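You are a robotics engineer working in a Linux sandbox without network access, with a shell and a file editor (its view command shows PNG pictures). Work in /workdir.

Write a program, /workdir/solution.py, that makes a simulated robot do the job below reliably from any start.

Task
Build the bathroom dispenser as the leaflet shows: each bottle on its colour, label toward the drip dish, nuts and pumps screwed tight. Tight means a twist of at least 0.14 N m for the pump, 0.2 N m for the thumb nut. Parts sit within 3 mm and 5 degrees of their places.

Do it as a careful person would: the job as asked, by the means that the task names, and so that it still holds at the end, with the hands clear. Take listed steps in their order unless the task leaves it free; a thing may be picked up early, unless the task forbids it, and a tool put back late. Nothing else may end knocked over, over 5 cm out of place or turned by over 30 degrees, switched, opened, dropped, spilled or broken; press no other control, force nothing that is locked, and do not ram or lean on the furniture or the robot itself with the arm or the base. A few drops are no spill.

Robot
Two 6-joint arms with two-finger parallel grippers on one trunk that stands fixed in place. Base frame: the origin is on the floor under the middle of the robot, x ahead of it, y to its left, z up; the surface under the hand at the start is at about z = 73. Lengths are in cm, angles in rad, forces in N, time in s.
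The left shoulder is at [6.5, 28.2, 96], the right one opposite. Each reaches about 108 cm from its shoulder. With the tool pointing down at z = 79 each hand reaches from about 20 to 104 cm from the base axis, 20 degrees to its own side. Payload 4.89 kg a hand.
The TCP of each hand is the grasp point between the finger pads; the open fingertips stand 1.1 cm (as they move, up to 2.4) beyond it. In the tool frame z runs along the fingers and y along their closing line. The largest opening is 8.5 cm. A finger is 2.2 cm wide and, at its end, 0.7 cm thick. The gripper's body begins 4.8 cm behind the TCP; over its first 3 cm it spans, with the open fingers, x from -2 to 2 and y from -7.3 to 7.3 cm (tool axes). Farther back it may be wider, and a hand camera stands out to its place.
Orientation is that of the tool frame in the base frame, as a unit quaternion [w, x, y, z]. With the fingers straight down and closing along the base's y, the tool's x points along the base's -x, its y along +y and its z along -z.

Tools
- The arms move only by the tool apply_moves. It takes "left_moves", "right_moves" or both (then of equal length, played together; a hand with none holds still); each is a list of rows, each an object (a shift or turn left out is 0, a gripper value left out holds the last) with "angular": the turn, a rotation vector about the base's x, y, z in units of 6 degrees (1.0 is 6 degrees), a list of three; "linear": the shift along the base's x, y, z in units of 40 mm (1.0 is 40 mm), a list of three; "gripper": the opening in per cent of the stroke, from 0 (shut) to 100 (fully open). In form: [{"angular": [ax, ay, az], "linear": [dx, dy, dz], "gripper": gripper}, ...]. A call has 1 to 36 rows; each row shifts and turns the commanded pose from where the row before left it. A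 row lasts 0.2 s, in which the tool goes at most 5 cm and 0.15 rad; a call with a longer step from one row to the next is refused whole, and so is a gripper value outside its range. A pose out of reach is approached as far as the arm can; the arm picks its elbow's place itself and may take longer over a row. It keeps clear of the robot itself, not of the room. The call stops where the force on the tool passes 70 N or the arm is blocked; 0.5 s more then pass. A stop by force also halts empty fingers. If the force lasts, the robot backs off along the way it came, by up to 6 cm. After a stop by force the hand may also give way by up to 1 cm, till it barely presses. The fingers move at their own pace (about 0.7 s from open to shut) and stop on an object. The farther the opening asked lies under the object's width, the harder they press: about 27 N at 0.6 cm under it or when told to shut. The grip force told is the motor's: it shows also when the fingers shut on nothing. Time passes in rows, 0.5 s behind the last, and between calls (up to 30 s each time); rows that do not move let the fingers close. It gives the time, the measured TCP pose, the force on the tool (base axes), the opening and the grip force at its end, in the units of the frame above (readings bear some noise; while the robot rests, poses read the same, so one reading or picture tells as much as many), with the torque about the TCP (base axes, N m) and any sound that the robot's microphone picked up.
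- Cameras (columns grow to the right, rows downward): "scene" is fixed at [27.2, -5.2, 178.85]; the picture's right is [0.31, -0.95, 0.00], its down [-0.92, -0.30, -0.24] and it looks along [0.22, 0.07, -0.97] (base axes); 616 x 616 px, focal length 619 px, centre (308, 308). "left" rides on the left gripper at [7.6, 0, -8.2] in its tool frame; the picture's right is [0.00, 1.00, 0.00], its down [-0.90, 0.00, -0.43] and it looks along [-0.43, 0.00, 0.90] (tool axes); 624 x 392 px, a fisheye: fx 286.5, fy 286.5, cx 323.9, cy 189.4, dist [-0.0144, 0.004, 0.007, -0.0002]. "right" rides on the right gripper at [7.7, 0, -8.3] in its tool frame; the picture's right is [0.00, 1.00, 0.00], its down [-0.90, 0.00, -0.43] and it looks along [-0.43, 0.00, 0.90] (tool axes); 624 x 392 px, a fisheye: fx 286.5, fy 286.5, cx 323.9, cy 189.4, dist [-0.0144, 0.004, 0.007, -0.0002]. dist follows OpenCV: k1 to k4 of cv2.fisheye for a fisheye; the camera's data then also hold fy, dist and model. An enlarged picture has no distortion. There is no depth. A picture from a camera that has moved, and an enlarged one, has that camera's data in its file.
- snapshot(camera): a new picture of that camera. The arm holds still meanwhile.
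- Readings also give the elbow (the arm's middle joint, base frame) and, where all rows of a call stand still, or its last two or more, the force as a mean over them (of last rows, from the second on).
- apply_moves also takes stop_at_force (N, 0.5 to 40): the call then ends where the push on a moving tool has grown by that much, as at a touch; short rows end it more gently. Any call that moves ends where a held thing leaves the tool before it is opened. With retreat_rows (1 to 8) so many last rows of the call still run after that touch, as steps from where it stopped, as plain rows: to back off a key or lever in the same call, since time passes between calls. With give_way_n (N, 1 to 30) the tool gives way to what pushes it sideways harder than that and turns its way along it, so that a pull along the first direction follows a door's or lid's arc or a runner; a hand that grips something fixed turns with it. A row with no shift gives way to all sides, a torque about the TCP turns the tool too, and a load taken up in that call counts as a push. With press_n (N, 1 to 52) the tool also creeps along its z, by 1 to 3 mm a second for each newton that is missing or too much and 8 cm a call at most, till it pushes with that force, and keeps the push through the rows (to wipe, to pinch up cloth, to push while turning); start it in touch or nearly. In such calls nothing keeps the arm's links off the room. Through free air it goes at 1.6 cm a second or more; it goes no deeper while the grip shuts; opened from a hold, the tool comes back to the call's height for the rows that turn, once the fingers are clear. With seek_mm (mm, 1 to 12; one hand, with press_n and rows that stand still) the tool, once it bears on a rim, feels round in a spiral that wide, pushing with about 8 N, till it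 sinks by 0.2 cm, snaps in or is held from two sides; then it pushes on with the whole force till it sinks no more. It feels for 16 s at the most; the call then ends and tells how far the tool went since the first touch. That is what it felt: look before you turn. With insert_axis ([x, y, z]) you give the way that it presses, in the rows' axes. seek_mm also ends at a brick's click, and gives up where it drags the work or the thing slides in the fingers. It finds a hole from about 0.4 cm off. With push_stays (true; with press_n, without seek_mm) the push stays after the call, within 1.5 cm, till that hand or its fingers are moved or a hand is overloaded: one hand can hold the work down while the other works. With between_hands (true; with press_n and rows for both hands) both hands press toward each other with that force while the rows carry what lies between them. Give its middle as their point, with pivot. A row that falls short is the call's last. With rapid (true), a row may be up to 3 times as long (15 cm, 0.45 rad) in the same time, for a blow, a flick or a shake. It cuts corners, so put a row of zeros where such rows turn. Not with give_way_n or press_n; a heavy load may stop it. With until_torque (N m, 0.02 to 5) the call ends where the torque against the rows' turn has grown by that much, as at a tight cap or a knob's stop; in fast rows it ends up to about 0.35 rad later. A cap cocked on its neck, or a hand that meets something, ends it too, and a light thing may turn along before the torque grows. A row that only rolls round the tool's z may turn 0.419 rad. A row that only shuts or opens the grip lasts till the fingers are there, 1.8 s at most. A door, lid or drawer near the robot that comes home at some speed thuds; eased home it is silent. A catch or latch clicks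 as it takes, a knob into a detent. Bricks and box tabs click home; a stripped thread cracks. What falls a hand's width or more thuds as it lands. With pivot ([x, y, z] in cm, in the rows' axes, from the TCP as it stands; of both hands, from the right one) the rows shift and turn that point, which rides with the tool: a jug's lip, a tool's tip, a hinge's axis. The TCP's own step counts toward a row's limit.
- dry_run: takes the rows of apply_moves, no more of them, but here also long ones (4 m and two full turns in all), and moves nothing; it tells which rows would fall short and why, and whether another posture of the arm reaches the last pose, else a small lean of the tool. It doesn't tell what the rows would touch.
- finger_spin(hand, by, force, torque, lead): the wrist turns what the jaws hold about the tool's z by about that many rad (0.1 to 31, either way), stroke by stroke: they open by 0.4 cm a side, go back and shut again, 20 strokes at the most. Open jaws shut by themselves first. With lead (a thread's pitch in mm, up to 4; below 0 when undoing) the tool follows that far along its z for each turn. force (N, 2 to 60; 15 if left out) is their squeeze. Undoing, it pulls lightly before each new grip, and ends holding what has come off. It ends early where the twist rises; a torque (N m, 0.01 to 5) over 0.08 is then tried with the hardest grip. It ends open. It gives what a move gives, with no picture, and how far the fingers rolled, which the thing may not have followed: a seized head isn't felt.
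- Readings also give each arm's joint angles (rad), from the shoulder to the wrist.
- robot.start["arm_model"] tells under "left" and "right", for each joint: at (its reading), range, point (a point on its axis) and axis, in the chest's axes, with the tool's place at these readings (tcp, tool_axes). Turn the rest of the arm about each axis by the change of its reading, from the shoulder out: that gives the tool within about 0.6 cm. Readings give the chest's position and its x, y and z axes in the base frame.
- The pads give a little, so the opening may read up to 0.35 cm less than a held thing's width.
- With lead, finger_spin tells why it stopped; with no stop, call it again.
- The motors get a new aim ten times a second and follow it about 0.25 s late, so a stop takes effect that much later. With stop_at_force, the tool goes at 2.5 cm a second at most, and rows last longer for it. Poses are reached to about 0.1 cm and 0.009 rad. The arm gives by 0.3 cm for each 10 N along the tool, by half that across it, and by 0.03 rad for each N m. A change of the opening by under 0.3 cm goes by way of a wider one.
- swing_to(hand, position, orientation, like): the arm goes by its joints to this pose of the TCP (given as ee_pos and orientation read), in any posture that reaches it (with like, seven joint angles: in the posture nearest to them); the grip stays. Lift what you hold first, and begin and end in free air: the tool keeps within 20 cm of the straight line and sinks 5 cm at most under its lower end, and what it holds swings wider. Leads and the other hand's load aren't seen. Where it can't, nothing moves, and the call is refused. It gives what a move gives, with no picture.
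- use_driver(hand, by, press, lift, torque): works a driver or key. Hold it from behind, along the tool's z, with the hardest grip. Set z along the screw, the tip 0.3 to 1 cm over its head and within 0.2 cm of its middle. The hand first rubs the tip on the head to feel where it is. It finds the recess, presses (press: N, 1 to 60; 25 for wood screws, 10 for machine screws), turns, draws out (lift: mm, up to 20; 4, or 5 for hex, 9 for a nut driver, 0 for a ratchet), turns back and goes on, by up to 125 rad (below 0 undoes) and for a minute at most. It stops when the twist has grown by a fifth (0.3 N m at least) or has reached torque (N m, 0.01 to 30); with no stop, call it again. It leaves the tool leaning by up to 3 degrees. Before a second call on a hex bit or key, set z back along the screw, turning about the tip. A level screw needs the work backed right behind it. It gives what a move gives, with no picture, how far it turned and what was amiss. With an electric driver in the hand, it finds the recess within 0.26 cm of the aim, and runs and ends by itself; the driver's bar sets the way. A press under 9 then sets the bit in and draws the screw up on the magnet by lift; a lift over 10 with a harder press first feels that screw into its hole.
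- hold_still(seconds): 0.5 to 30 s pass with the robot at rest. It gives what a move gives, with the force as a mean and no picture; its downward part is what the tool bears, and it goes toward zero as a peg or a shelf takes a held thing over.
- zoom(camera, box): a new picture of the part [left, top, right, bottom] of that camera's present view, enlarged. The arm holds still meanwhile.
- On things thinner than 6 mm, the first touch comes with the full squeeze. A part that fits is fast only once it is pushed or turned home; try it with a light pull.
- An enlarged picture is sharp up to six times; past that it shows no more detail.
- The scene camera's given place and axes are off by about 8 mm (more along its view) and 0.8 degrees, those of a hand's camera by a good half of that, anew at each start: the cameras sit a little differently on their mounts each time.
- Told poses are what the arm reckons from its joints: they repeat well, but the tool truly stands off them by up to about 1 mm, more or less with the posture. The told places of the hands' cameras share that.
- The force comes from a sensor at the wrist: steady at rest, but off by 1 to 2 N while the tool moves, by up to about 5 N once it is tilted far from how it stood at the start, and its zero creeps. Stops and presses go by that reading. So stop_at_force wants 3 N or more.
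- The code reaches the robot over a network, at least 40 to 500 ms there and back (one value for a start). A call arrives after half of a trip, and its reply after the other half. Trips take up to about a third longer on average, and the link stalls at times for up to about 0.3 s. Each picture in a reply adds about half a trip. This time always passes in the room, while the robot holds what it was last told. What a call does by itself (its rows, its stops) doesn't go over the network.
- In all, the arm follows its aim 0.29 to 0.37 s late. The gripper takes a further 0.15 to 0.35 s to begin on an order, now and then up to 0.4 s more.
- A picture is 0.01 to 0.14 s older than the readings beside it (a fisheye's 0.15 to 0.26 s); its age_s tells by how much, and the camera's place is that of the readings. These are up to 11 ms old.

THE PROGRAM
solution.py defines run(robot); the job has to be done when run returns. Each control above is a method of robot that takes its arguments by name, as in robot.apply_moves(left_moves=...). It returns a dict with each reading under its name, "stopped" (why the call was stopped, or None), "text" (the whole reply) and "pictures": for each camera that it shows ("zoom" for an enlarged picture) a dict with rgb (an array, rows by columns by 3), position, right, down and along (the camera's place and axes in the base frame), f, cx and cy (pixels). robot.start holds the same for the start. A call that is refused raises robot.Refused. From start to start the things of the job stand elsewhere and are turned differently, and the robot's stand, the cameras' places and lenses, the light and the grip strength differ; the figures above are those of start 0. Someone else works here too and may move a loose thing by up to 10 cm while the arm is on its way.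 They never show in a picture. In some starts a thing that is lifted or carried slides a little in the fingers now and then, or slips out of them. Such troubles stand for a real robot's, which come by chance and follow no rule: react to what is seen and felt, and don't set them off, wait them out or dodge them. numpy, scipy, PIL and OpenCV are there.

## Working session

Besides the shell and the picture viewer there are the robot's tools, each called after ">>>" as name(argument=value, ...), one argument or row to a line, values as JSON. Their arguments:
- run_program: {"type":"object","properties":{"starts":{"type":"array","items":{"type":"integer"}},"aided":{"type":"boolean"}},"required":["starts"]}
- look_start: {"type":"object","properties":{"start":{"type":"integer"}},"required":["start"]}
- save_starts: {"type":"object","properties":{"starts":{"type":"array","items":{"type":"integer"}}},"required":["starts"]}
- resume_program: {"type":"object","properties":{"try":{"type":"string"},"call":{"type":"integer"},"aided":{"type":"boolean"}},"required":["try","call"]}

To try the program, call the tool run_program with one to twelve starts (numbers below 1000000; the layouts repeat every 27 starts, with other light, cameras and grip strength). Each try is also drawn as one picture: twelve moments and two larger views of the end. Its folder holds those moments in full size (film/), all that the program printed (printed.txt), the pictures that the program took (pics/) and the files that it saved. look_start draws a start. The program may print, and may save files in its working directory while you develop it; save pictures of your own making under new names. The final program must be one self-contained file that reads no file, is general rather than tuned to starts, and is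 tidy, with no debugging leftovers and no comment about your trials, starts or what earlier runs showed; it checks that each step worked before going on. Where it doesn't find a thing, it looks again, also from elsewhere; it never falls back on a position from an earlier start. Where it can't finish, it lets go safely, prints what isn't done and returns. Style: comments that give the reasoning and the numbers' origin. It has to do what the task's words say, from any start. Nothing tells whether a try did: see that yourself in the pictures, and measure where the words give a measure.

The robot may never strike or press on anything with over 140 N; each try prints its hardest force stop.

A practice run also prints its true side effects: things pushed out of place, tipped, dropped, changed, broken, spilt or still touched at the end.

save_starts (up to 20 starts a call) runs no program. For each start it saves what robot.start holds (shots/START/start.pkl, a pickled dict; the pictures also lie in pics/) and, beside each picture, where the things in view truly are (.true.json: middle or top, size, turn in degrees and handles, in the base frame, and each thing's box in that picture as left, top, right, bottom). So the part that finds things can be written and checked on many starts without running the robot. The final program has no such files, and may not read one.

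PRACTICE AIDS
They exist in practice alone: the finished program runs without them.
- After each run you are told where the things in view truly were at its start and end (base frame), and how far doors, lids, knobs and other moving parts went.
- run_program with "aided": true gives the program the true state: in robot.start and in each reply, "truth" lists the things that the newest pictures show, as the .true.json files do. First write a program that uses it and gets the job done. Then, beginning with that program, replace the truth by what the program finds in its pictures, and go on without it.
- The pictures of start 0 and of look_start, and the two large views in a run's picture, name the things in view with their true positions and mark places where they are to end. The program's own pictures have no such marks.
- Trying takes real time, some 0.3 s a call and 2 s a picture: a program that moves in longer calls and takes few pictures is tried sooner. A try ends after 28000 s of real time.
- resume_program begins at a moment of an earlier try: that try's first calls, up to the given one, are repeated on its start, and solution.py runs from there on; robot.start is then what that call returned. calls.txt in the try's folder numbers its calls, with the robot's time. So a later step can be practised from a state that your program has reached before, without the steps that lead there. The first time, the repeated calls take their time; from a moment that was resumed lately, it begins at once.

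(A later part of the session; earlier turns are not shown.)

```bash
cd /workdir && ls && wc -l src/*.py dev/*.py && cat src/a_geometry.py src/b_models.py
```

```text
dev
pics
runs
shots
solution.py
src
start0
   221 src/a_geometry.py
   131 src/b_models.py
   194 src/c_fit.py
   241 src/d_arm.py
   278 src/e_find.py
   363 src/f_scene.py
   161 src/g_plan.py
   235 src/h_steps.py
    38 src/z_run.py
     6 dev/build.py
    57 dev/dims.py
    45 dev/dims2.py
    24 dev/dv.py
    21 dev/e1.py
    23 dev/e2.py
    35 dev/e3.py
    29 dev/e4.py
    53 dev/lib0.py
    14 dev/m.py
    11 dev/mont.py
    39 dev/o1.py
    46 dev/o2.py
    16 dev/o3.py
    16 dev/replay.py
    38 dev/s1.py
    10 dev/s2.py
    58 dev/wrap.py
  2403 total
import collections
import functools
import itertools

import cv2
import numpy as np
import scipy.spatial
from scipy.optimize import least_squares
from scipy.spatial.transform import Rotation

# ----------------------------------------------------------------------------
# Geometry. Lengths are in cm, angles in degrees unless said otherwise, and a
# pose is a 4 x 4 matrix.
# ----------------------------------------------------------------------------
EX, EY, EZ = np.eye(3)
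DOWN = np.diag([-1.0, 1.0, -1.0])  # fingers down, camera on the robot's side


def unit(v):
    v = np.asarray(v, float)
    return v / (np.linalg.norm(v, axis=-1, keepdims=True) + 1e-12)


def turn(axis, degrees):
    return Rotation.from_rotvec(np.radians(degrees) * unit(axis)).as_matrix()


def rotvec(R):
    return Rotation.from_matrix(R).as_rotvec()


def angle_between(a, b):
    return np.degrees(np.arccos(np.clip(unit(a) @ unit(b), -1, 1)))


def wrap(degrees, period=360.0):
    return (degrees + period / 2) % period - period / 2


def pose(p=(0, 0, 0), R=np.eye(3)):
    T = np.eye(4)
    T[:3, :3], T[:3, 3] = R, p
    return T


def upright(x, y, z, yaw=0.0):
    return pose((x, y, z), turn(EZ, yaw))


def inverse(T):
    return pose(-T[:3, :3].T @ T[:3, 3], T[:3, :3].T)


def shifted(T, d):
    return pose(T[:3, 3] + d, T[:3, :3])


def raised(T, height):
    return shifted(T, height * EZ)


def backed(T, distance):
    """A tool pose drawn back along the fingers."""
    return shifted(T, -distance * T[:3, 2])


def nudged(T, twist):
    """T turned about its own origin by twist[:3] (rad) and shifted by twist[3:]."""
    return pose(T[:3, 3] + twist[3:], Rotation.from_rotvec(twist[:3]).as_matrix() @ T[:3, :3])


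def between(A, B, share):
    step = np.r_[rotvec(B[:3, :3] @ A[:3, :3].T), B[:3, 3] - A[:3, 3]]
    return nudged(A, share * step)


def gap(A, B):
    """Distance and angle between two poses."""
    return (np.linalg.norm(A[:3, 3] - B[:3, 3]),
            np.degrees(np.linalg.norm(rotvec(A[:3, :3] @ B[:3, :3].T))))


def carry(T, points):
    return np.asarray(points, float) @ T[:3, :3].T + T[:3, 3]


def carry_all(poses, points):
    return points @ np.swapaxes(poses[:, :3, :3], 1, 2) + poses[:, None, :3, 3]


def heading(v):
    return np.degrees(np.arctan2(v[1], v[0]))


def yaw_of(T):
    return heading(T[:3, 0])


def tilt_of(T):
    return angle_between(T[:3, 2], EZ)


def frame(z, x):
    """The rotation with this z axis whose x axis is nearest to x."""
    z = unit(z)
    x = unit(x - (x @ z) * z)
    return np.column_stack([x, np.cross(z, x), z])


def grid(*axes):
    return np.array(list(itertools.product(*axes)), float)


def span(half, step):
    n = int(np.ceil(half / step - 1e-9))
    return np.linspace(-half, half, 2 * n + 1)


class Solid:
    """A box, or a cylinder along its own z, given by its pose and half sizes."""

    def __init__(self, T, half, is_round=False):
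        self.T, self.half, self.is_round = T, np.asarray(half, float), is_round

    def at(self, T):
        return Solid(T @ self.T, self.half, self.is_round)

    def local(self, points):
        return (points - self.T[:3, 3]) @ self.T[:3, :3]

    def distance(self, points):
        q = np.abs(self.local(points))
        if self.is_round:
            q = np.stack([np.hypot(q[..., 0], q[..., 1]), q[..., 2]], -1) - self.half[1:]
        else:
            q = q - self.half
        return np.linalg.norm(np.maximum(q, 0), axis=-1) + np.minimum(q.max(-1), 0)

    def hides(self, eye, points, grow):
        """Which sight lines from the eye to the points pass through the solid."""
        half = np.maximum(self.half + grow, 1e-3)
        o = self.local(eye)
        d = self.local(points) - o
        if ((o > half) & (d.min(0) + o > half) | (o < -half) & (d.max(0) + o < -half)).any():
            return np.zeros(len(d), bool)
        d[np.abs(d) < 1e-9] = 1e-9
        a, b = (-half - o) / d, (half - o) / d
        enter, leave = np.minimum(a, b).max(1), np.maximum(a, b).min(1)
        if self.is_round:
            dd = (d[:, :2] ** 2).sum(1)
            middle = -(d[:, :2] @ o[:2]) / dd
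            square = middle ** 2 - (o[:2] @ o[:2] - half[0] ** 2) / dd
            root = np.where(square > 0, np.sqrt(np.abs(square)), -1e9)
            enter, leave = np.maximum(enter, middle - root), np.minimum(leave, middle + root)
        return np.maximum(enter, 0) < np.minimum(leave, 1)

    def skin(self, step):
        """Points on the surface, at most `step` apart."""
        ax = [np.linspace(-h, h, int(np.ceil(2 * h / step)) + 1) for h in self.half]
        if self.is_round:
            r = self.half[0]
            a = np.linspace(0, 2 * np.pi, max(8, int(2 * np.pi * r / step) + 1), endpoint=False)
            points = [(r * np.cos(t), r * np.sin(t), z) for t in a for z in ax[2]]
            points += [q for q in grid(ax[0], ax[1], ax[2][[0, -1]]) if np.hypot(*q[:2]) < r]
        else:
            points = grid(*ax)
            points = points[(np.abs(points) > self.half - 1e-6).any(1)]
        return carry(self.T, points)


def box(x, y, z):
    """A box from its ranges along the three axes."""
    low, high = np.sort([x, y, z]).T
    return Solid(pose((low + high) / 2), (high - low) / 2)


def cylinder(radius, z, x=0.0, y=0.0):
    return Solid(pose((x, y, (z[0] + z[1]) / 2)), (radius, radius, abs(z[1] - z[0]) / 2), True)


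def rod(p, q, radius):
    p, q = np.asarray(p, float), np.asarray(q, float)
    R = frame(q - p, np.array([0.53, 0.71, 0.46]))  # any x axis that is not along the rod
    return Solid(pose((p + q) / 2, R), (radius, radius, np.linalg.norm(q - p) / 2), True)


# An edge is a row of samples (point, tangent, radius). With a radius, the point lies on the axis
# of a rounded edge or a rod, and the picture shows the outline at that distance to one side.
def line(p, q, radius=0.0, step=0.25):
    p, q = np.asarray(p, float), np.asarray(q, float)
    n = max(2, int(np.linalg.norm(q - p) / step))
    points = p + np.outer((np.arange(n) + 0.5) / n, q - p)
    sides = (radius, -radius) if radius else (0.0,)
    return np.vstack([np.c_[points, np.tile(unit(q - p), (n, 1)), np.full(n, r)] for r in sides])


def rectangle(hx, hy, z, x=0.0, y=0.0, radius=0.0, step=0.25):
    c = [np.array([x + i * hx, y + j * hy, z]) for i, j in ((1, 1), (-1, 1), (-1, -1), (1, -1))]
    return np.vstack([line(c[i - 1], c[i], radius, step) for i in range(4)])


def circle(radius, z, x=0.0, y=0.0, step=0.15):
    a = np.linspace(0, 2 * np.pi, max(16, int(2 * np.pi * radius / step)), endpoint=False)
    c, s, o = np.cos(a), np.sin(a), np.zeros(len(a))
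    return np.c_[x + radius * c, y + radius * s, z + o, -s, c, o, o]


class Shape:
    """A part's model: solids, which hide and collide, and the edges that pictures show."""

    def __init__(self, solids, edges):
        self.solids, self.edges = solids, np.vstack(edges)
        low, high = self.skin(1.0).min(0), self.skin(1.0).max(0)
        self.middle, self.radius = (low + high) / 2, np.linalg.norm(high - low) / 2

    def at(self, T):
        return [s.at(T) for s in self.solids]

    @functools.cache
    def skin(self, step):
        return np.vstack([s.skin(step) for s in self.solids])


# ----------------------------------------------------------------------------
# Models. The sizes were measured by fitting these edges to calibrated pictures.
# Each origin is the middle of the underside, unless said otherwise.
# ----------------------------------------------------------------------------
def walls(hx, hy, thickness, z, x=0.0, y=0.0):
    return [wall for s in (-1, 1) for wall in (
        box((x + s * hx, x + s * (hx - thickness)), (y - hy, y + hy), z),
        box((x - hx, x + hx), (y + s * hy, y + s * (hy - thickness)), z))]


def rim(hx, hy, thickness, z, x=0.0, y=0.0):
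    return np.vstack([rectangle(hx - inset, hy - inset, z, x, y) for inset in (0, thickness)])


def block(hx, hy, height):
    """The solid and the twelve edges of a block."""
    uprights = [line((x, y, 0), (x, y, height)) for x, y in grid((-hx, hx), (-hy, hy))]
    return (box((-hx, hx), (-hy, hy), (0, height)),
            np.vstack([rectangle(hx, hy, 0), rectangle(hx, hy, height), *uprights]))


# The base's x runs from the dish to the bottles, its y along the row of bottles.
PLATE, ROW_X, DISH_X = 2.0, 2.6, -3.5
POCKET_Y, POST_Y = (6.0, 0.0, -6.0), (11.6, -11.6)
POST_TOP, SLEEVE_HEIGHT, BAR_THICKNESS, NECK_TOP = 14.4, 10.5, 0.8, 12.8

BASE = Shape(
    [box((-6, 6), (-13.5, 13.5), (0, PLATE)), *walls(2.18, 8.88, 0.19, (PLATE, 2.7), DISH_X),
     *[wall for y in POCKET_Y for wall in walls(2.68, 2.68, 0.14, (PLATE, 3.3), ROW_X, y)],
     *[cylinder(0.38, (PLATE, POST_TOP - 0.1), ROW_X, y) for y in POST_Y]],
    [rectangle(5.98, 13.47, PLATE, step=0.4), rim(2.18, 8.88, 0.19, 2.7, DISH_X),
     *[rim(2.68, 2.68, 0.14, 3.3, ROW_X, y) for y in POCKET_Y],
     *[rectangle(2.0, 2.0, PLATE, ROW_X, y) for y in POCKET_Y],
     *[line((ROW_X, y, PLATE), (ROW_X, y, 13), 0.38) for y in POST_Y],
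     *[circle(0.29, POST_TOP, ROW_X, y) for y in POST_Y]])

DISH = Shape([*walls(1.8, 8.5, 0.27, (0, 1.8)), box((-1.8, 1.8), (-8.5, 8.5), (0, 0.25))],
             [rim(1.8, 8.5, 0.27, 1.8), rectangle(1.8, 8.5, 0, step=0.5)])

# The body is 4.6 square with edges rounded by 0.3; the label is on its -x face.
BOTTLE = Shape(
    [box((-2.0, 2.0), (-2.3, 2.3), (0.3, 10.1)), box((-2.3, 2.3), (-2.0, 2.0), (0.3, 10.1)),
     box((-2.0, 2.0), (-2.0, 2.0), (0, 10.4)), cylinder(1.2, (10.4, 12.65))],
    [rectangle(2.0, 2.0, 10.1, radius=0.3), rectangle(2.0, 2.0, 0.3, radius=0.3),
     *[line((x, y, 0.5), (x, y, 10), 0.3) for x, y in grid((-2.0, 2.0), (-2.0, 2.0))],
     circle(0.87, NECK_TOP), circle(1.2, 12.66), line((0, 0, 10.6), (0, 0, 12.6), 1.2)])

SLEEVE = Shape([cylinder(0.875, (0, SLEEVE_HEIGHT))],
               [*[circle(r, z) for r in (0.875, 0.56) for z in (0, SLEEVE_HEIGHT)],
                line((0, 0, 0.1), (0, 0, SLEEVE_HEIGHT - 0.1), 0.875)])

BAR = Shape([block(2.1, 13.0, BAR_THICKNESS)[0]],
            [block(2.1, 13.0, BAR_THICKNESS)[1],
             *[circle(1.36, z, 0, y) for y in POCKET_Y for z in (0, BAR_THICKNESS)],
             *[circle(0.47, z, 0, y, 0.1) for y in POST_Y for z in (0, BAR_THICKNESS)]])

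NUT = Shape([cylinder(1.32, (0, 1.39)), cylinder(0.9, (1.39, 1.74))],
            [circle(1.3, 0), circle(1.3, 1.39), circle(1.04, 1.39), circle(0.9, 1.74),
             line((0, 0, 0.1), (0, 0, 1.3), 1.32, 0.15)])

# The pump's origin is the middle of its collar's lower rim; its spout points along x.
TUBE_LENGTH = 8.85
PUMP_SOLIDS = [cylinder(1.62, (0, 1.8)), cylinder(0.26, (-TUBE_LENGTH, 0)), cylinder(0.45, (1.8, 3.2)),
               cylinder(1.18, (3.2, 4.4)), rod((1.1, 0, 4.05), (3.35, 0, 4.05), 0.38)]
PUMP_BODY = Shape(PUMP_SOLIDS[:-1], [
    line((0, 0, -8.6), (0, 0, 0), 0.26), circle(0.15, -TUBE_LENGTH), circle(1.62, 0), circle(1.62, 1.8),
    line((0, 0, 0.1), (0, 0, 1.7), 1.62, 0.15), line((0, 0, 1.9), (0, 0, 3.1), 0.45, 0.15),
    circle(1.18, 3.2), circle(1.18, 4.4), line((0, 0, 3.3), (0, 0, 4.3), 1.18, 0.15)])
SPOUT = Shape(PUMP_SOLIDS, [line((1.2, 0, 4.05), (3.2, 0, 4.05), 0.38, 0.1),
                            line((3.35, -0.25, 4.05), (3.35, 0.25, 4.05), step=0.1),
                            line((3.35, 0, 3.8), (3.35, 0, 4.3), step=0.1)])
PUMP = Shape(PUMP_SOLIDS, [PUMP_BODY.edges, SPOUT.edges])

# What else stands near the job: the holders of the pumps, the sleeves and the bar, and the leaflet.
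RACK_HEIGHT, BOARD_HEIGHT, PEG_HEIGHT, STAND_HEIGHT = 9.4, 0.8, 4.0, 1.2
RACK = Shape([block(11.0, 2.0, RACK_HEIGHT)[0], box((-12.6, 12.6), (-1.6, 1.6), (0, 0.3))],
             [block(11.0, 2.0, RACK_HEIGHT)[1], *[circle(0.4, RACK_HEIGHT, x) for x in (-7.5, 0, 7.5)]])
BOARD = [box((-6, 6), (-2, 2), (-BOARD_HEIGHT, 0)), *[cylinder(0.45, (0, PEG_HEIGHT), x) for x in (-3.5, 3.5)]]
STAND = [box((-1.2, 1.2), (-10, 10), (-STAND_HEIGHT, 0)),
         *[box((-2.9, 2.9), (y - 0.7, y + 0.7), (-STAND_HEIGHT, 0.4)) for y in (-9, 9)]]
# An A3 sheet that leans back by 30 degrees; the origin lies under its lower edge.
SHEET = pose((0, 0, 0.6), turn(EY, 30))
LEAFLET = Shape([box((0, 0.3), (-21, 21), (-0.6, 29.7)).at(SHEET), box((1, 15), (-21, 21), (0, 1))],
                [line(*carry(SHEET, ends), step=0.5) for ends in (
                    [(0, -21, 0), (0, 21, 0)], [(0, -21, 0), (0, -21, 12)], [(0, 21, 0), (0, 21, 12)])])

FULL_OPENING = 8.53


def fingertip(opening):
    """How far the tips stand beyond the TCP: they swing forward on an arc as they shut."""
    return np.interp(opening, (0, 3.4, 6.0, FULL_OPENING), (2.4, 2.28, 1.88, 1.1))


def gripper_solids(opening):
    """The hand in the tool frame, from the fingertips back; the last two carry the camera."""
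    h, tip = opening / 2, fingertip(opening)
    root, knuckle = tip - 3.75, 6.3 + 0.12 * opening
    fingers = [box((-x, x), (s * h, s * y), z) for x, y, z in (
        (1.1, h + 0.9, (tip - 1.2, tip)), (1.1, h + 1.25, (root, tip - 1.2)),
        (1.4, h + 2.3, (root - 1.0, root)), (1.95, min(h + 4.2, knuckle), (-4.8, root - 1.0)))
        for s in (-1, 1)]
    return fingers + [box((-1.95, 1.95), (-knuckle, knuckle), (-9.3, -4.8)),
                      cylinder(3.9, (-16, -8.0)), box((-5.3, -3), (-2.5, 2.5), (-12.2, -7.8)),
                      box((3, 7), (-1.5, 1.5), (-15, -10)), box((6.0, 10), (-2.3, 2.3), (-12, -7.6))]


@functools.cache
def gripper_skin(opening):
    """Points on the hand, and the room each wants: the fingers are known best."""
    solids = gripper_solids(opening)
    steps = [0.4] * 2 + [0.6] * 2 + [0.8] * 4 + [1.3] * 5
    skins = [solid.skin(step) for solid, step in zip(solids, steps)]
    room = [np.full(len(skin), 0.6 * (step - 0.4)) for skin, step in zip(skins, steps)]
    return np.vstack(skins), np.concatenate(room)


def clearance(points, solids, room=0.0, far=3.0):
    """For each row of points the least distance to the solids, less the points' room."""
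    result, room = np.full(len(points), far), np.broadcast_to(room, points.shape[1])
    reach = far + room.max()
    low, high = points.min(1) - reach, points.max(1) + reach
    for solid in solids:
        middle, half = solid.T[:3, 3], np.abs(solid.T[:3, :3]) @ solid.half
        rows = np.flatnonzero(((low < middle + half) & (high > middle - half)).all(1))
        if len(rows):
            i, j = np.nonzero((np.abs(points[rows] - middle) < half + reach).all(2))
            np.minimum.at(result, rows[i], solid.distance(points[rows[i], j]) - room[j])
    return result
```

```bash
cd /workdir && cat src/c_fit.py src/d_arm.py
```

```text
# ----------------------------------------------------------------------------
# Pictures, and fitting a model's edges to them
# ----------------------------------------------------------------------------
class View:
    """One enlarged (hence undistorted) picture of a hand camera."""

    def __init__(self, picture, arm):
        self.rgb = np.ascontiguousarray(picture["rgb"])
        # On a log scale an edge is as strong in shade as in full light; the offset keeps
        # the grain of black areas down.
        self.tone = cv2.GaussianBlur(np.log(self.rgb.astype(np.float32) + 25), (0, 0), 1.0)
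        self.f, self.centre = picture["f"], np.array([picture["cx"], picture["cy"]])
        self.told = pose(picture["position"], frame(np.array(picture["along"], float),
                                                    np.array(picture["right"], float)))
        self.arm = arm  # it holds the calibration, which so reaches earlier views too
        self.hand = []  # the robot's solids that may be in the way

    @property
    def T(self):
        return shifted(self.told @ self.arm.mount, self.arm.offset)

    @property
    def eye(self):
        return self.T[:3, 3]

    def project(self, points):
        T = self.T
        X = (points - T[:3, 3]) @ T[:3, :3]
        depth = np.maximum(X[..., 2], 1e-3)
        return self.centre + self.f * X[..., :2] / depth[..., None], depth

    def sees(self, points, solids=(), border=3):
        uv, depth = self.project(points)
        seen = (depth > 2) & (uv > border).all(1) & (uv < np.array(self.rgb.shape[1::-1]) - border).all(1)
        # Other things count as a little larger, since they are known less well.
        for solid in (*self.hand, *solids):
            if seen.any():
                seen[seen] = ~solid.hides(self.eye, points[seen], 0.12)
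        return seen

    def free(self):
        """1 where the robot's own hands do not fill the picture."""
        mask = np.ones(self.rgb.shape[:2], np.float32)
        for solid in self.hand:
            uv, depth = self.project(solid.skin(2.0))
            if (depth > 1).any():
                hull = cv2.convexHull(np.clip(uv[depth > 1], -5000, 5000).astype(np.int32))
                cv2.fillConvexPoly(mask, hull, 0)
        return cv2.erode(mask, np.ones((9, 9)))

    def gradient(self):
        """Direction (rad) and strength (0 to 1) of the edge at each pixel."""
        gx, gy = (cv2.Sobel(self.tone, cv2.CV_32F, *d) / 8 for d in ((1, 0), (0, 1)))
        a, b = (gx * gx - gy * gy).sum(2), (2 * gx * gy).sum(2)
        square = np.hypot(a, b)
        # Only the crest of an edge counts, or strong edges would be wider than faint ones.
        crest = square / (cv2.dilate(square, np.ones((3, 3))) + 1e-9)
        return np.arctan2(b, a) / 2, crest * square / (square + 0.025 ** 2) * self.free

    def read(self, image, uv, border=cv2.BORDER_REPLICATE):
        uv = np.asarray(uv, np.float32)
        flat = uv.reshape(-1, 2)
        flat = np.pad(flat, ((0, -len(flat) % 1024), (0, 0))).reshape(-1, 1024, 2)
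        out = cv2.remap(image, flat, None, cv2.INTER_LINEAR, borderMode=border)
        return out.reshape(-1, *image.shape[2:])[:uv.size // 2].reshape(uv.shape[:-1] + image.shape[2:])


def outline(shape, T, view, others=()):
    """The points and tangents of the shape's edges that this view should show."""
    P, tangent = carry(T, shape.edges[:, :3]), shape.edges[:, 3:6] @ T[:3, :3].T
    P = P + shape.edges[:, 6:] * unit(np.cross(tangent, P - view.eye))
    seen = view.sees(P, others) & (np.abs((unit(P - view.eye) * tangent).sum(1)) < 0.97)
    for solid in shape.at(T):
        if seen.any():
            seen[seen] = ~solid.hides(view.eye, P[seen], -0.02)
    return P[seen], tangent[seen]


class Scan:
    """Edge strength along short lines across a model's outline in one view.

    Sample i moves along its line by slope[i] . dP pixels when its point moves by dP, so any
    small change of pose can be rated by looking up these lines alone.
    """

    def __init__(self, shape, T, view, reach, others=()):
        self.view = view
        self.P, tangent = outline(shape, T, view, others)
        self.count = len(self.P)
        if not self.count:
            return
        uv, depth = view.project(self.P)
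        along = unit(view.project(self.P + 0.01 * tangent)[0] - uv)
        across = np.c_[-along[:, 1], along[:, 0]]
        self.slope = np.stack([((view.project(self.P + 0.01 * e)[0] - uv) * across).sum(1) / 0.01
                               for e in np.eye(3)], 1)
        self.scale = view.f / np.median(depth)  # pixels per cm
        self.half = int(reach * self.scale) + 4
        steps = np.arange(-self.half - 1, self.half + 2)
        lines = uv[:, None] + steps[None, :, None] * across[:, None]
        tone = sum(view.read(view.tone, lines + k * along[:, None]) for k in (-2.5, 0, 2.5)) / 3
        slope = np.linalg.norm(tone[:, 2:] - tone[:, :-2], axis=2) / 2
        # Grain gives slopes of about 0.005 per pixel, the faintest true edges about 0.02.
        self.strength = slope ** 2 / (slope ** 2 + 0.02 ** 2)
        left, mid, right = slope[:, :-2], slope[:, 1:-1], slope[:, 2:]
        is_peak = (mid > left) & (mid >= right) & (mid > 0.008)
        vertex = (left - right) / (2 * np.minimum(left - 2 * mid + right, -1e-9))
        self.peaks = np.where(is_peak, steps[2:-2] + vertex, 1e4)
        self.weights = np.where(is_peak, self.strength[:, 1:-1], 0)

    def jacobian(self, origin):
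        return np.c_[np.cross(self.P - origin, self.slope), self.slope]

    def rate(self, shifts, blur):
        """The summed edge strength for each row of pixel shifts, with a tolerance of `blur` cm."""
        sigma = max(blur * self.scale, 1.0)
        table = np.pad(self.weights, ((0, 0), (1, 1)))
        soft = table.copy()
        for k in range(1, int(2 * sigma) + 1):
            w = np.exp(-0.5 * (k / sigma) ** 2)
            soft[:, k:] = np.maximum(soft[:, k:], w * table[:, :-k])
            soft[:, :-k] = np.maximum(soft[:, :-k], w * table[:, k:])
        index = np.clip(np.rint(shifts).astype(int) + self.half, 0, 2 * self.half)
        return soft[np.arange(self.count), index].sum(-1)

    def match(self, shift, blur):
        """For each sample the offset of its likeliest edge, and the trust in it."""
        sigma = max(blur * self.scale, 0.8)
        trust = self.weights * np.exp(-0.5 * ((self.peaks - shift[:, None]) / sigma) ** 2)
        rows, best = np.arange(self.count), trust.argmax(1)
        return np.where(trust[rows, best] > 1e-6, self.peaks[rows, best], shift), trust[rows, best]


def scan_all(shape, T, views, reach, others=()):
    scans = [Scan(shape, T, v, reach, others) for v in views]
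    return [s for s in scans if s.count >= 8]


def settle(scans, jacobians, spread, start, blurs):
    """Least squares on the edges, with ever less tolerance, under a prior of this spread."""
    x = np.array(start, float)
    for blur in blurs:
        for _ in range(3):
            A, b = np.diag(1 / spread ** 2), np.zeros(len(x))
            for scan, J in zip(scans, jacobians):
                offset, trust = scan.match(J @ x, blur)
                # Neighbouring samples share their errors, so each counts as 2 px or 1 mm off.
                w = trust / (4 + (0.1 * scan.scale) ** 2)
                A += (J * w[:, None]).T @ J
                b += J.T @ (w * offset)
            x = np.linalg.solve(A, b)
    return x


def support(scans, blur=0.05):
    """The share of the expected outline that the pictures bear out."""
    trust = [s.match(np.zeros(s.count), blur)[1] for s in scans]
    return np.concatenate(trust).mean() if trust else 0.0


def fit(shape, T, views, spread, search=None, others=(), axes=np.eye(3)):
    """Refine a pose on the views' edges; return it with its support.

    `spread` is how far it may be off: three turns (degrees) and three shifts along `axes`.
    `search` has the same form and gives the ranges that are first tried out in steps.
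    """
    to_rad = np.r_[np.full(3, np.pi / 180), np.ones(3)]
    spread = np.maximum(np.asarray(spread, float) * to_rad, 1e-6)
    basis = np.kron(np.eye(2), axes)
    size = np.linalg.norm(shape.edges[:, :3], axis=1).mean()
    lever = np.r_[np.full(3, size), np.ones(3)]
    if search is not None:
        ranges = np.asarray(search, float) * to_rad * lever
        step = 0.08
        while np.prod(2 * np.ceil(ranges / step) + 1) > 12000:
            step *= 1.15
        tries = grid(*[span(r, step) for r in ranges]) / lever
        scans = scan_all(shape, T, views, np.linalg.norm(ranges) + 0.2, others)
        if not scans:
            return T, 0.0
        score = sum(s.rate(tries.astype(np.float32) @ (s.jacobian(T[:3, 3]) @ basis).T.astype(np.float32), 0.6 * step)
                    for s in scans)
        T = nudged(T, basis @ tries[score.argmax()])
    for blurs in ((0.12, 0.07), (0.05, 0.03)):
        scans = scan_all(shape, T, views, 0.45, others)
        if not scans:
            return T, 0.0
        T = nudged(T, basis @ settle(scans, [s.jacobian(T[:3, 3]) @ basis for s in scans],
                                     spread, np.zeros(6), blurs))
    return T, support(scan_all(shape, T, views, 0.2, others))


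# ----------------------------------------------------------------------------
# The arms
# ----------------------------------------------------------------------------
class Trouble(Exception):
    """A step went wrong; the caller looks again and tries anew."""


class Failure(Exception):
    """A step cannot be done."""


class Arm:
    """One arm with its gripper and camera. Poses are in the frame that both arms share."""

    ROLL_LIMIT = 164.0  # the last joint stops at 170 degrees

    def __init__(self, scene, name):
        self.scene, self.name, self.side = scene, name, 1 if name == "left" else -1
        start = scene.readings
        model = start["arm_model"][name]
        point, axis = np.array(model["point"]), np.array(model["axis"])
        self.root = point[0] + start["chest position"]
        self.upper = np.linalg.norm(np.cross(point[3] - point[1], axis[1]))
        self.fore = np.linalg.norm(np.cross(point[4] - point[3], axis[1]))
        self.inward = abs((point[5] - point[0]) @ axis[1])
        self.wrist = abs((point[6] - point[5]) @ axis[5])
        self.hand = np.linalg.norm(np.cross(model["tcp"] - point[5], axis[5]))
        self.limits = np.array(model["range"])
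        # Calibration finds what the told positions lack, how the camera sits on its mount,
        # and the tone in which it shows the table.
        self.offset, self.mount, self.grey = np.zeros(3), np.eye(4), np.zeros(3)
        self.lens = start["pictures"][name]
        self.camera = inverse(self.tool) @ View(self.lens, self).told
        self.load = None  # the part in the fingers
        self.other = None
        self.aim = None  # the camera's remaining error as it watches from the parking place

    def read(self, key):
        return np.array(self.scene.readings[f"{self.name}_{key}"], float)

    @property
    def tool(self):
        w, *xyz = self.read("orientation")
        return pose(self.read("ee_pos") + self.offset, Rotation.from_quat([*xyz, w]).as_matrix())

    @property
    def opening(self):
        return float(np.clip(self.read("opening"), 0, FULL_OPENING))

    # -- kinematics --
    def plane(self, wrist, z):
        """The arm's forward direction, the normal of its plane, and the second wrist axis."""
        r = wrist - self.root
        lean = np.arcsin(np.minimum(self.inward / np.hypot(r[:, 0], r[:, 1]), 1))
        psi = np.arctan2(r[:, 1], r[:, 0]) + self.side * lean
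        forward = np.c_[np.cos(psi), np.sin(psi), 0 * psi]
        normal = np.cross(EZ, forward)
        return forward, normal, unit(np.cross(z, normal))

    def posture(self, poses):
        """For each pose: whether the arm reaches it in its elbow-up posture, the roll of
        the last joint, and the chain of points from the elbow to the flange."""
        poses = np.reshape(poses, (-1, 4, 4))
        x, z = poses[:, :3, 0], poses[:, :3, 2]
        wrist = poses[:, :3, 3] - self.hand * z
        forward, normal, axis = self.plane(wrist, z)
        end = wrist - self.wrist * axis + self.side * self.inward * normal
        r, h = ((end - self.root) * forward).sum(1), end[:, 2] - self.root[2]
        a, b = self.upper, self.fore
        bend = np.arccos(np.clip((r * r + h * h - a * a - b * b) / (2 * a * b), -1, 1))
        lift = np.arctan2(r, h) - np.arctan2(b * np.sin(bend), a + b * np.cos(bend))
        pitch = lift + bend - np.arctan2(-axis[:, 2], (axis * forward).sum(1))
        roll = np.degrees(np.arctan2((np.cross(x, axis) * z).sum(1), -(x * axis).sum(1)))
        # Keep away from the stretched elbow and from the wrist's singular, sideways pose.
        ok = (bend > 0.3) & (np.abs((z * normal).sum(1)) < 0.9) & (np.abs(roll) < self.ROLL_LIMIT)
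        for angle, (low, high) in zip((lift, bend, pitch), self.limits[[1, 3, 4]]):
            ok &= (angle > low + 0.1) & (angle < high - 0.1)
        elbow = self.root + a * (np.sin(lift)[:, None] * forward + np.cos(lift)[:, None] * EZ)
        return ok, roll, np.stack([elbow, end, wrist - self.wrist * axis, wrist, wrist + 8 * z], 1)

    def roll_at(self, T):
        return self.posture(T)[1][0]

    def solids(self, tool=None):
        """The arm as it stands, or with the tool at a pose; its joint housings are 12 cm wide."""
        tool = self.tool if tool is None else tool
        chain = self.posture(tool)[2][0]
        links = [rod(p - 5 * unit(q - p), q + 5 * unit(q - p), 6.0) for p, q in zip(chain, chain[1:4])]
        return (links + [rod(chain[3], chain[4], 5.0)]
                + [solid.at(tool) for solid in gripper_solids(self.opening)])

    def room(self, poses, opening, solids, load=None):
        """The clearance of arm, hand and load points at each pose; -9 where it is out of reach."""
        poses = np.reshape(poses, (-1, 4, 4))
        ok, _, chain = self.posture(poses)
        result = np.full(len(poses), -9.0)
        if ok.any():
            skin, room = gripper_skin(round(opening, 1))
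            if load is not None:
                skin, room = np.vstack([skin, load]), np.r_[room, np.zeros(len(load))]
            share = np.linspace(0, 1, 6)[:, None, None, None]
            links = np.concatenate(share * chain[ok, 1:] + (1 - share) * chain[ok, :-1], axis=1)
            result[ok] = np.minimum(clearance(carry_all(poses[ok], skin), solids, room),
                                    clearance(links, solids, 6.5))
        return result

    def stretch(self, A, B, step=4.5):
        """Poses from A to B. The roll goes the way that the last joint can, and a sine
        profile eases both ends, since the arm follows late and would cut corners."""
        rolls = self.posture([A, B])[1]
        swing = angle_between(A[:3, 2], B[:3, 2])
        pivot = unit(np.cross(A[:3, 2], B[:3, 2])) * np.radians(swing)
        n = int(max(gap(A, B)[0] / step, swing / 8, abs(rolls[1] - rolls[0]) / 8)) + 1
        while True:
            s = np.arange(n + 1) / n
            s = s - 0.5 * np.sin(2 * np.pi * s) / (2 * np.pi) * min(1, 6 / n)
            p = A[:3, 3] + np.outer(s, B[:3, 3] - A[:3, 3])
            z = Rotation.from_rotvec(np.outer(s, pivot)).apply(A[:3, 2].copy())
            roll = np.radians(rolls[0] + s * (rolls[1] - rolls[0]))
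            x = Rotation.from_rotvec(roll[:, None] * z).apply(-self.plane(p - self.hand * z, z)[2])
            poses = [pose(pi, frame(zi, xi)) for pi, zi, xi in zip(p, z, x)]
            # A row may go 5 cm and 8.6 degrees.
            if n > 150 or all(np.less(gap(a, b), (4.9, 8.4)).all() for a, b in zip(poses, poses[1:])):
                return poses[1:]
            n += 1

    # -- moves --
    def call(self, control, **arguments):
        try:
            reply = getattr(self.scene.robot, control)(**arguments)
        except self.scene.robot.Refused as refusal:
            raise Trouble(f"{control} was refused: {refusal}")
        if f"{self.name}_ee_pos" in reply:
            self.scene.readings = reply
        return reply

    def play(self, poses, opening=None, rest=0, **options):
        """Go through the poses, one row each, and rest; return why the arm stopped, if it did."""
        rows = [{"linear": ((b[:3, 3] - a[:3, 3]) / 4).tolist(),
                 "angular": (np.degrees(rotvec(b[:3, :3] @ a[:3, :3].T)) / 6).tolist()}
                for a, b in zip([self.tool, *poses], poses)] + [{} for _ in range(rest)]
        if opening is not None:
            rows[0]["gripper"] = float(np.clip(100 * opening / FULL_OPENING, 0, 100))
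        for first in range(0, len(rows), 36):
            stopped = self.call("apply_moves", **{f"{self.name}_moves": rows[first:first + 36]},
                                **options)["stopped"]
            if stopped:
                return stopped
        return None

    def grip(self, opening):
        self.play([], opening, rest=1)

    def straight(self, goal, step, **options):
        start = self.tool
        distance, angle = gap(start, goal)
        n = int(max(distance / step, angle / 8)) + 1
        return self.play([between(start, goal, (k + 1) / n) for k in range(n)], **options)

    def route(self, start, goal, opening):
        """A clear way to the goal: direct, or else up, across and down."""
        solids = self.scene.ground() + self.scene.things() + self.other.solids()
        load = None if self.load is None else carry(self.load.in_hand, self.load.shape.skin(0.8))
        ends = self.room([start, goal], opening, solids, load)
        if ends[1] < 0:
            return None
        top = max(start[2, 3], goal[2, 3])
        ways = [[]] + [[shifted(T, (top + lift - T[2, 3]) * EZ - back * unit(T[:3, 3] - self.root) * (1, 1, 0))
                        for T in (start, goal)]
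                       for lift, back in grid((0, 5, 10, 16, 24), (0, 8, 18))]
        for vias in ways:
            stops = [start, *vias, goal]
            legs = [self.stretch(a, b) for a, b in zip(stops, stops[1:]) if max(gap(a, b)) > 0.01]
            poses = [T for leg in legs for T in leg + leg[-1:]][:-1] or [goal]
            fine = np.array([between(a, b, s) for a, b in zip([start, *poses], poses) for s in (0.5, 1)])
            # 2 cm of room, except near an end that has less itself.
            near = [end - 0.1 + 0.25 * np.linalg.norm(fine[:, :3, 3] - T[:3, 3], axis=1)
                    for end, T in zip(ends, (start, goal))]
            if (self.room(fine, opening, solids, load) >= np.minimum(2.0, np.minimum(*near))).all():
                return poses
        return None

    def travel(self, goal, opening=None):
        widest = self.opening if opening is None else max(opening, self.opening)
        poses = self.route(self.tool, goal, widest) or self.route(self.tool, goal, opening or widest)
        if poses is None:
            raise Trouble(f"the {self.name} arm has no clear way")
        stopped = self.play(poses, opening, rest=2)
        if stopped or not np.less(gap(self.tool, goal), (1.0, 3.0)).all():
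            raise Trouble(f"the {self.name} arm did not arrive ({stopped})")

    def parking_place(self):
        """Beside the base and out of the other arm's way, with a side view of the space above it."""
        if self.scene.base is None:
            return pose(self.root + (32, 8 * self.side, 16), DOWN)
        return self.viewpoint(self.scene.base[:3, 3] + (ROW_X, 0, 15), 50, -70 * self.side, 30)

    def park(self):
        if max(gap(self.tool, self.parking_place())) > 3:
            self.travel(self.parking_place(), FULL_OPENING if self.load is None else None)
            self.aim = None

    # -- the camera --
    def viewpoint(self, target, distance, azimuth, elevation, facing=None):
        """The tool pose from which the camera looks at the target in this direction,
        with the hand turned to face that way or another."""
        right = turn(EZ, azimuth if facing is None else facing) @ EY
        R = frame(turn(EZ, azimuth) @ turn(EY, elevation) @ EX, right)
        return pose(target - distance * R[:, 2], R) @ inverse(self.camera)

    def shoot(self, target=None, radius=0.0):
        """An enlarged picture of the ball round the target, or of the view's whole middle."""
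        lens = self.lens
        size = np.array(lens["rgb"].shape[1::-1])
        middle, half = np.array([lens["cx"], lens["cy"]]), 160.0
        if target is not None:
            x = carry(inverse(self.tool @ self.camera @ self.mount), target)
            # In the fisheye the distance from the centre is the angle; 52 px is sixfold.
            middle = middle + lens["f"] * np.radians(angle_between(x, EZ)) * unit(x[:2])
            half = np.clip(lens["f"] * np.arctan2(radius, np.linalg.norm(x)), 52, 180)
        middle = np.clip(middle, half, size - half)
        box_ = np.rint(np.r_[middle - half, middle + half]).astype(int).tolist()
        picture = self.call("zoom", camera=self.name, box=box_)["pictures"]["zoom"]
        view = View(picture, self)
        view.hand = [solid.at(self.tool) for solid in gripper_solids(self.opening)[:-2]] + self.other.solids()
        return view

    def watch(self, target, radius):
        """A picture from the parking place. At this distance the arm's own small errors
        would count, so the view is first set right on the base."""
        self.park()
        base = self.scene.base
        if self.aim is None:
            T, share = fit(BASE, base, [self.shoot(base[:3, 3] + 5 * EZ, 16)], (0, 0, 0, 0.15, 0.15, 0.15),
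                           (0, 0, 0, 0.25, 0.25, 0), [s for part in self.scene.parts for s in part.solids])
            self.aim = (base - T)[:3, 3] * (share > 0.35)
        view = self.shoot(target, radius)
        view.told = shifted(view.told, self.aim)
        return view
```

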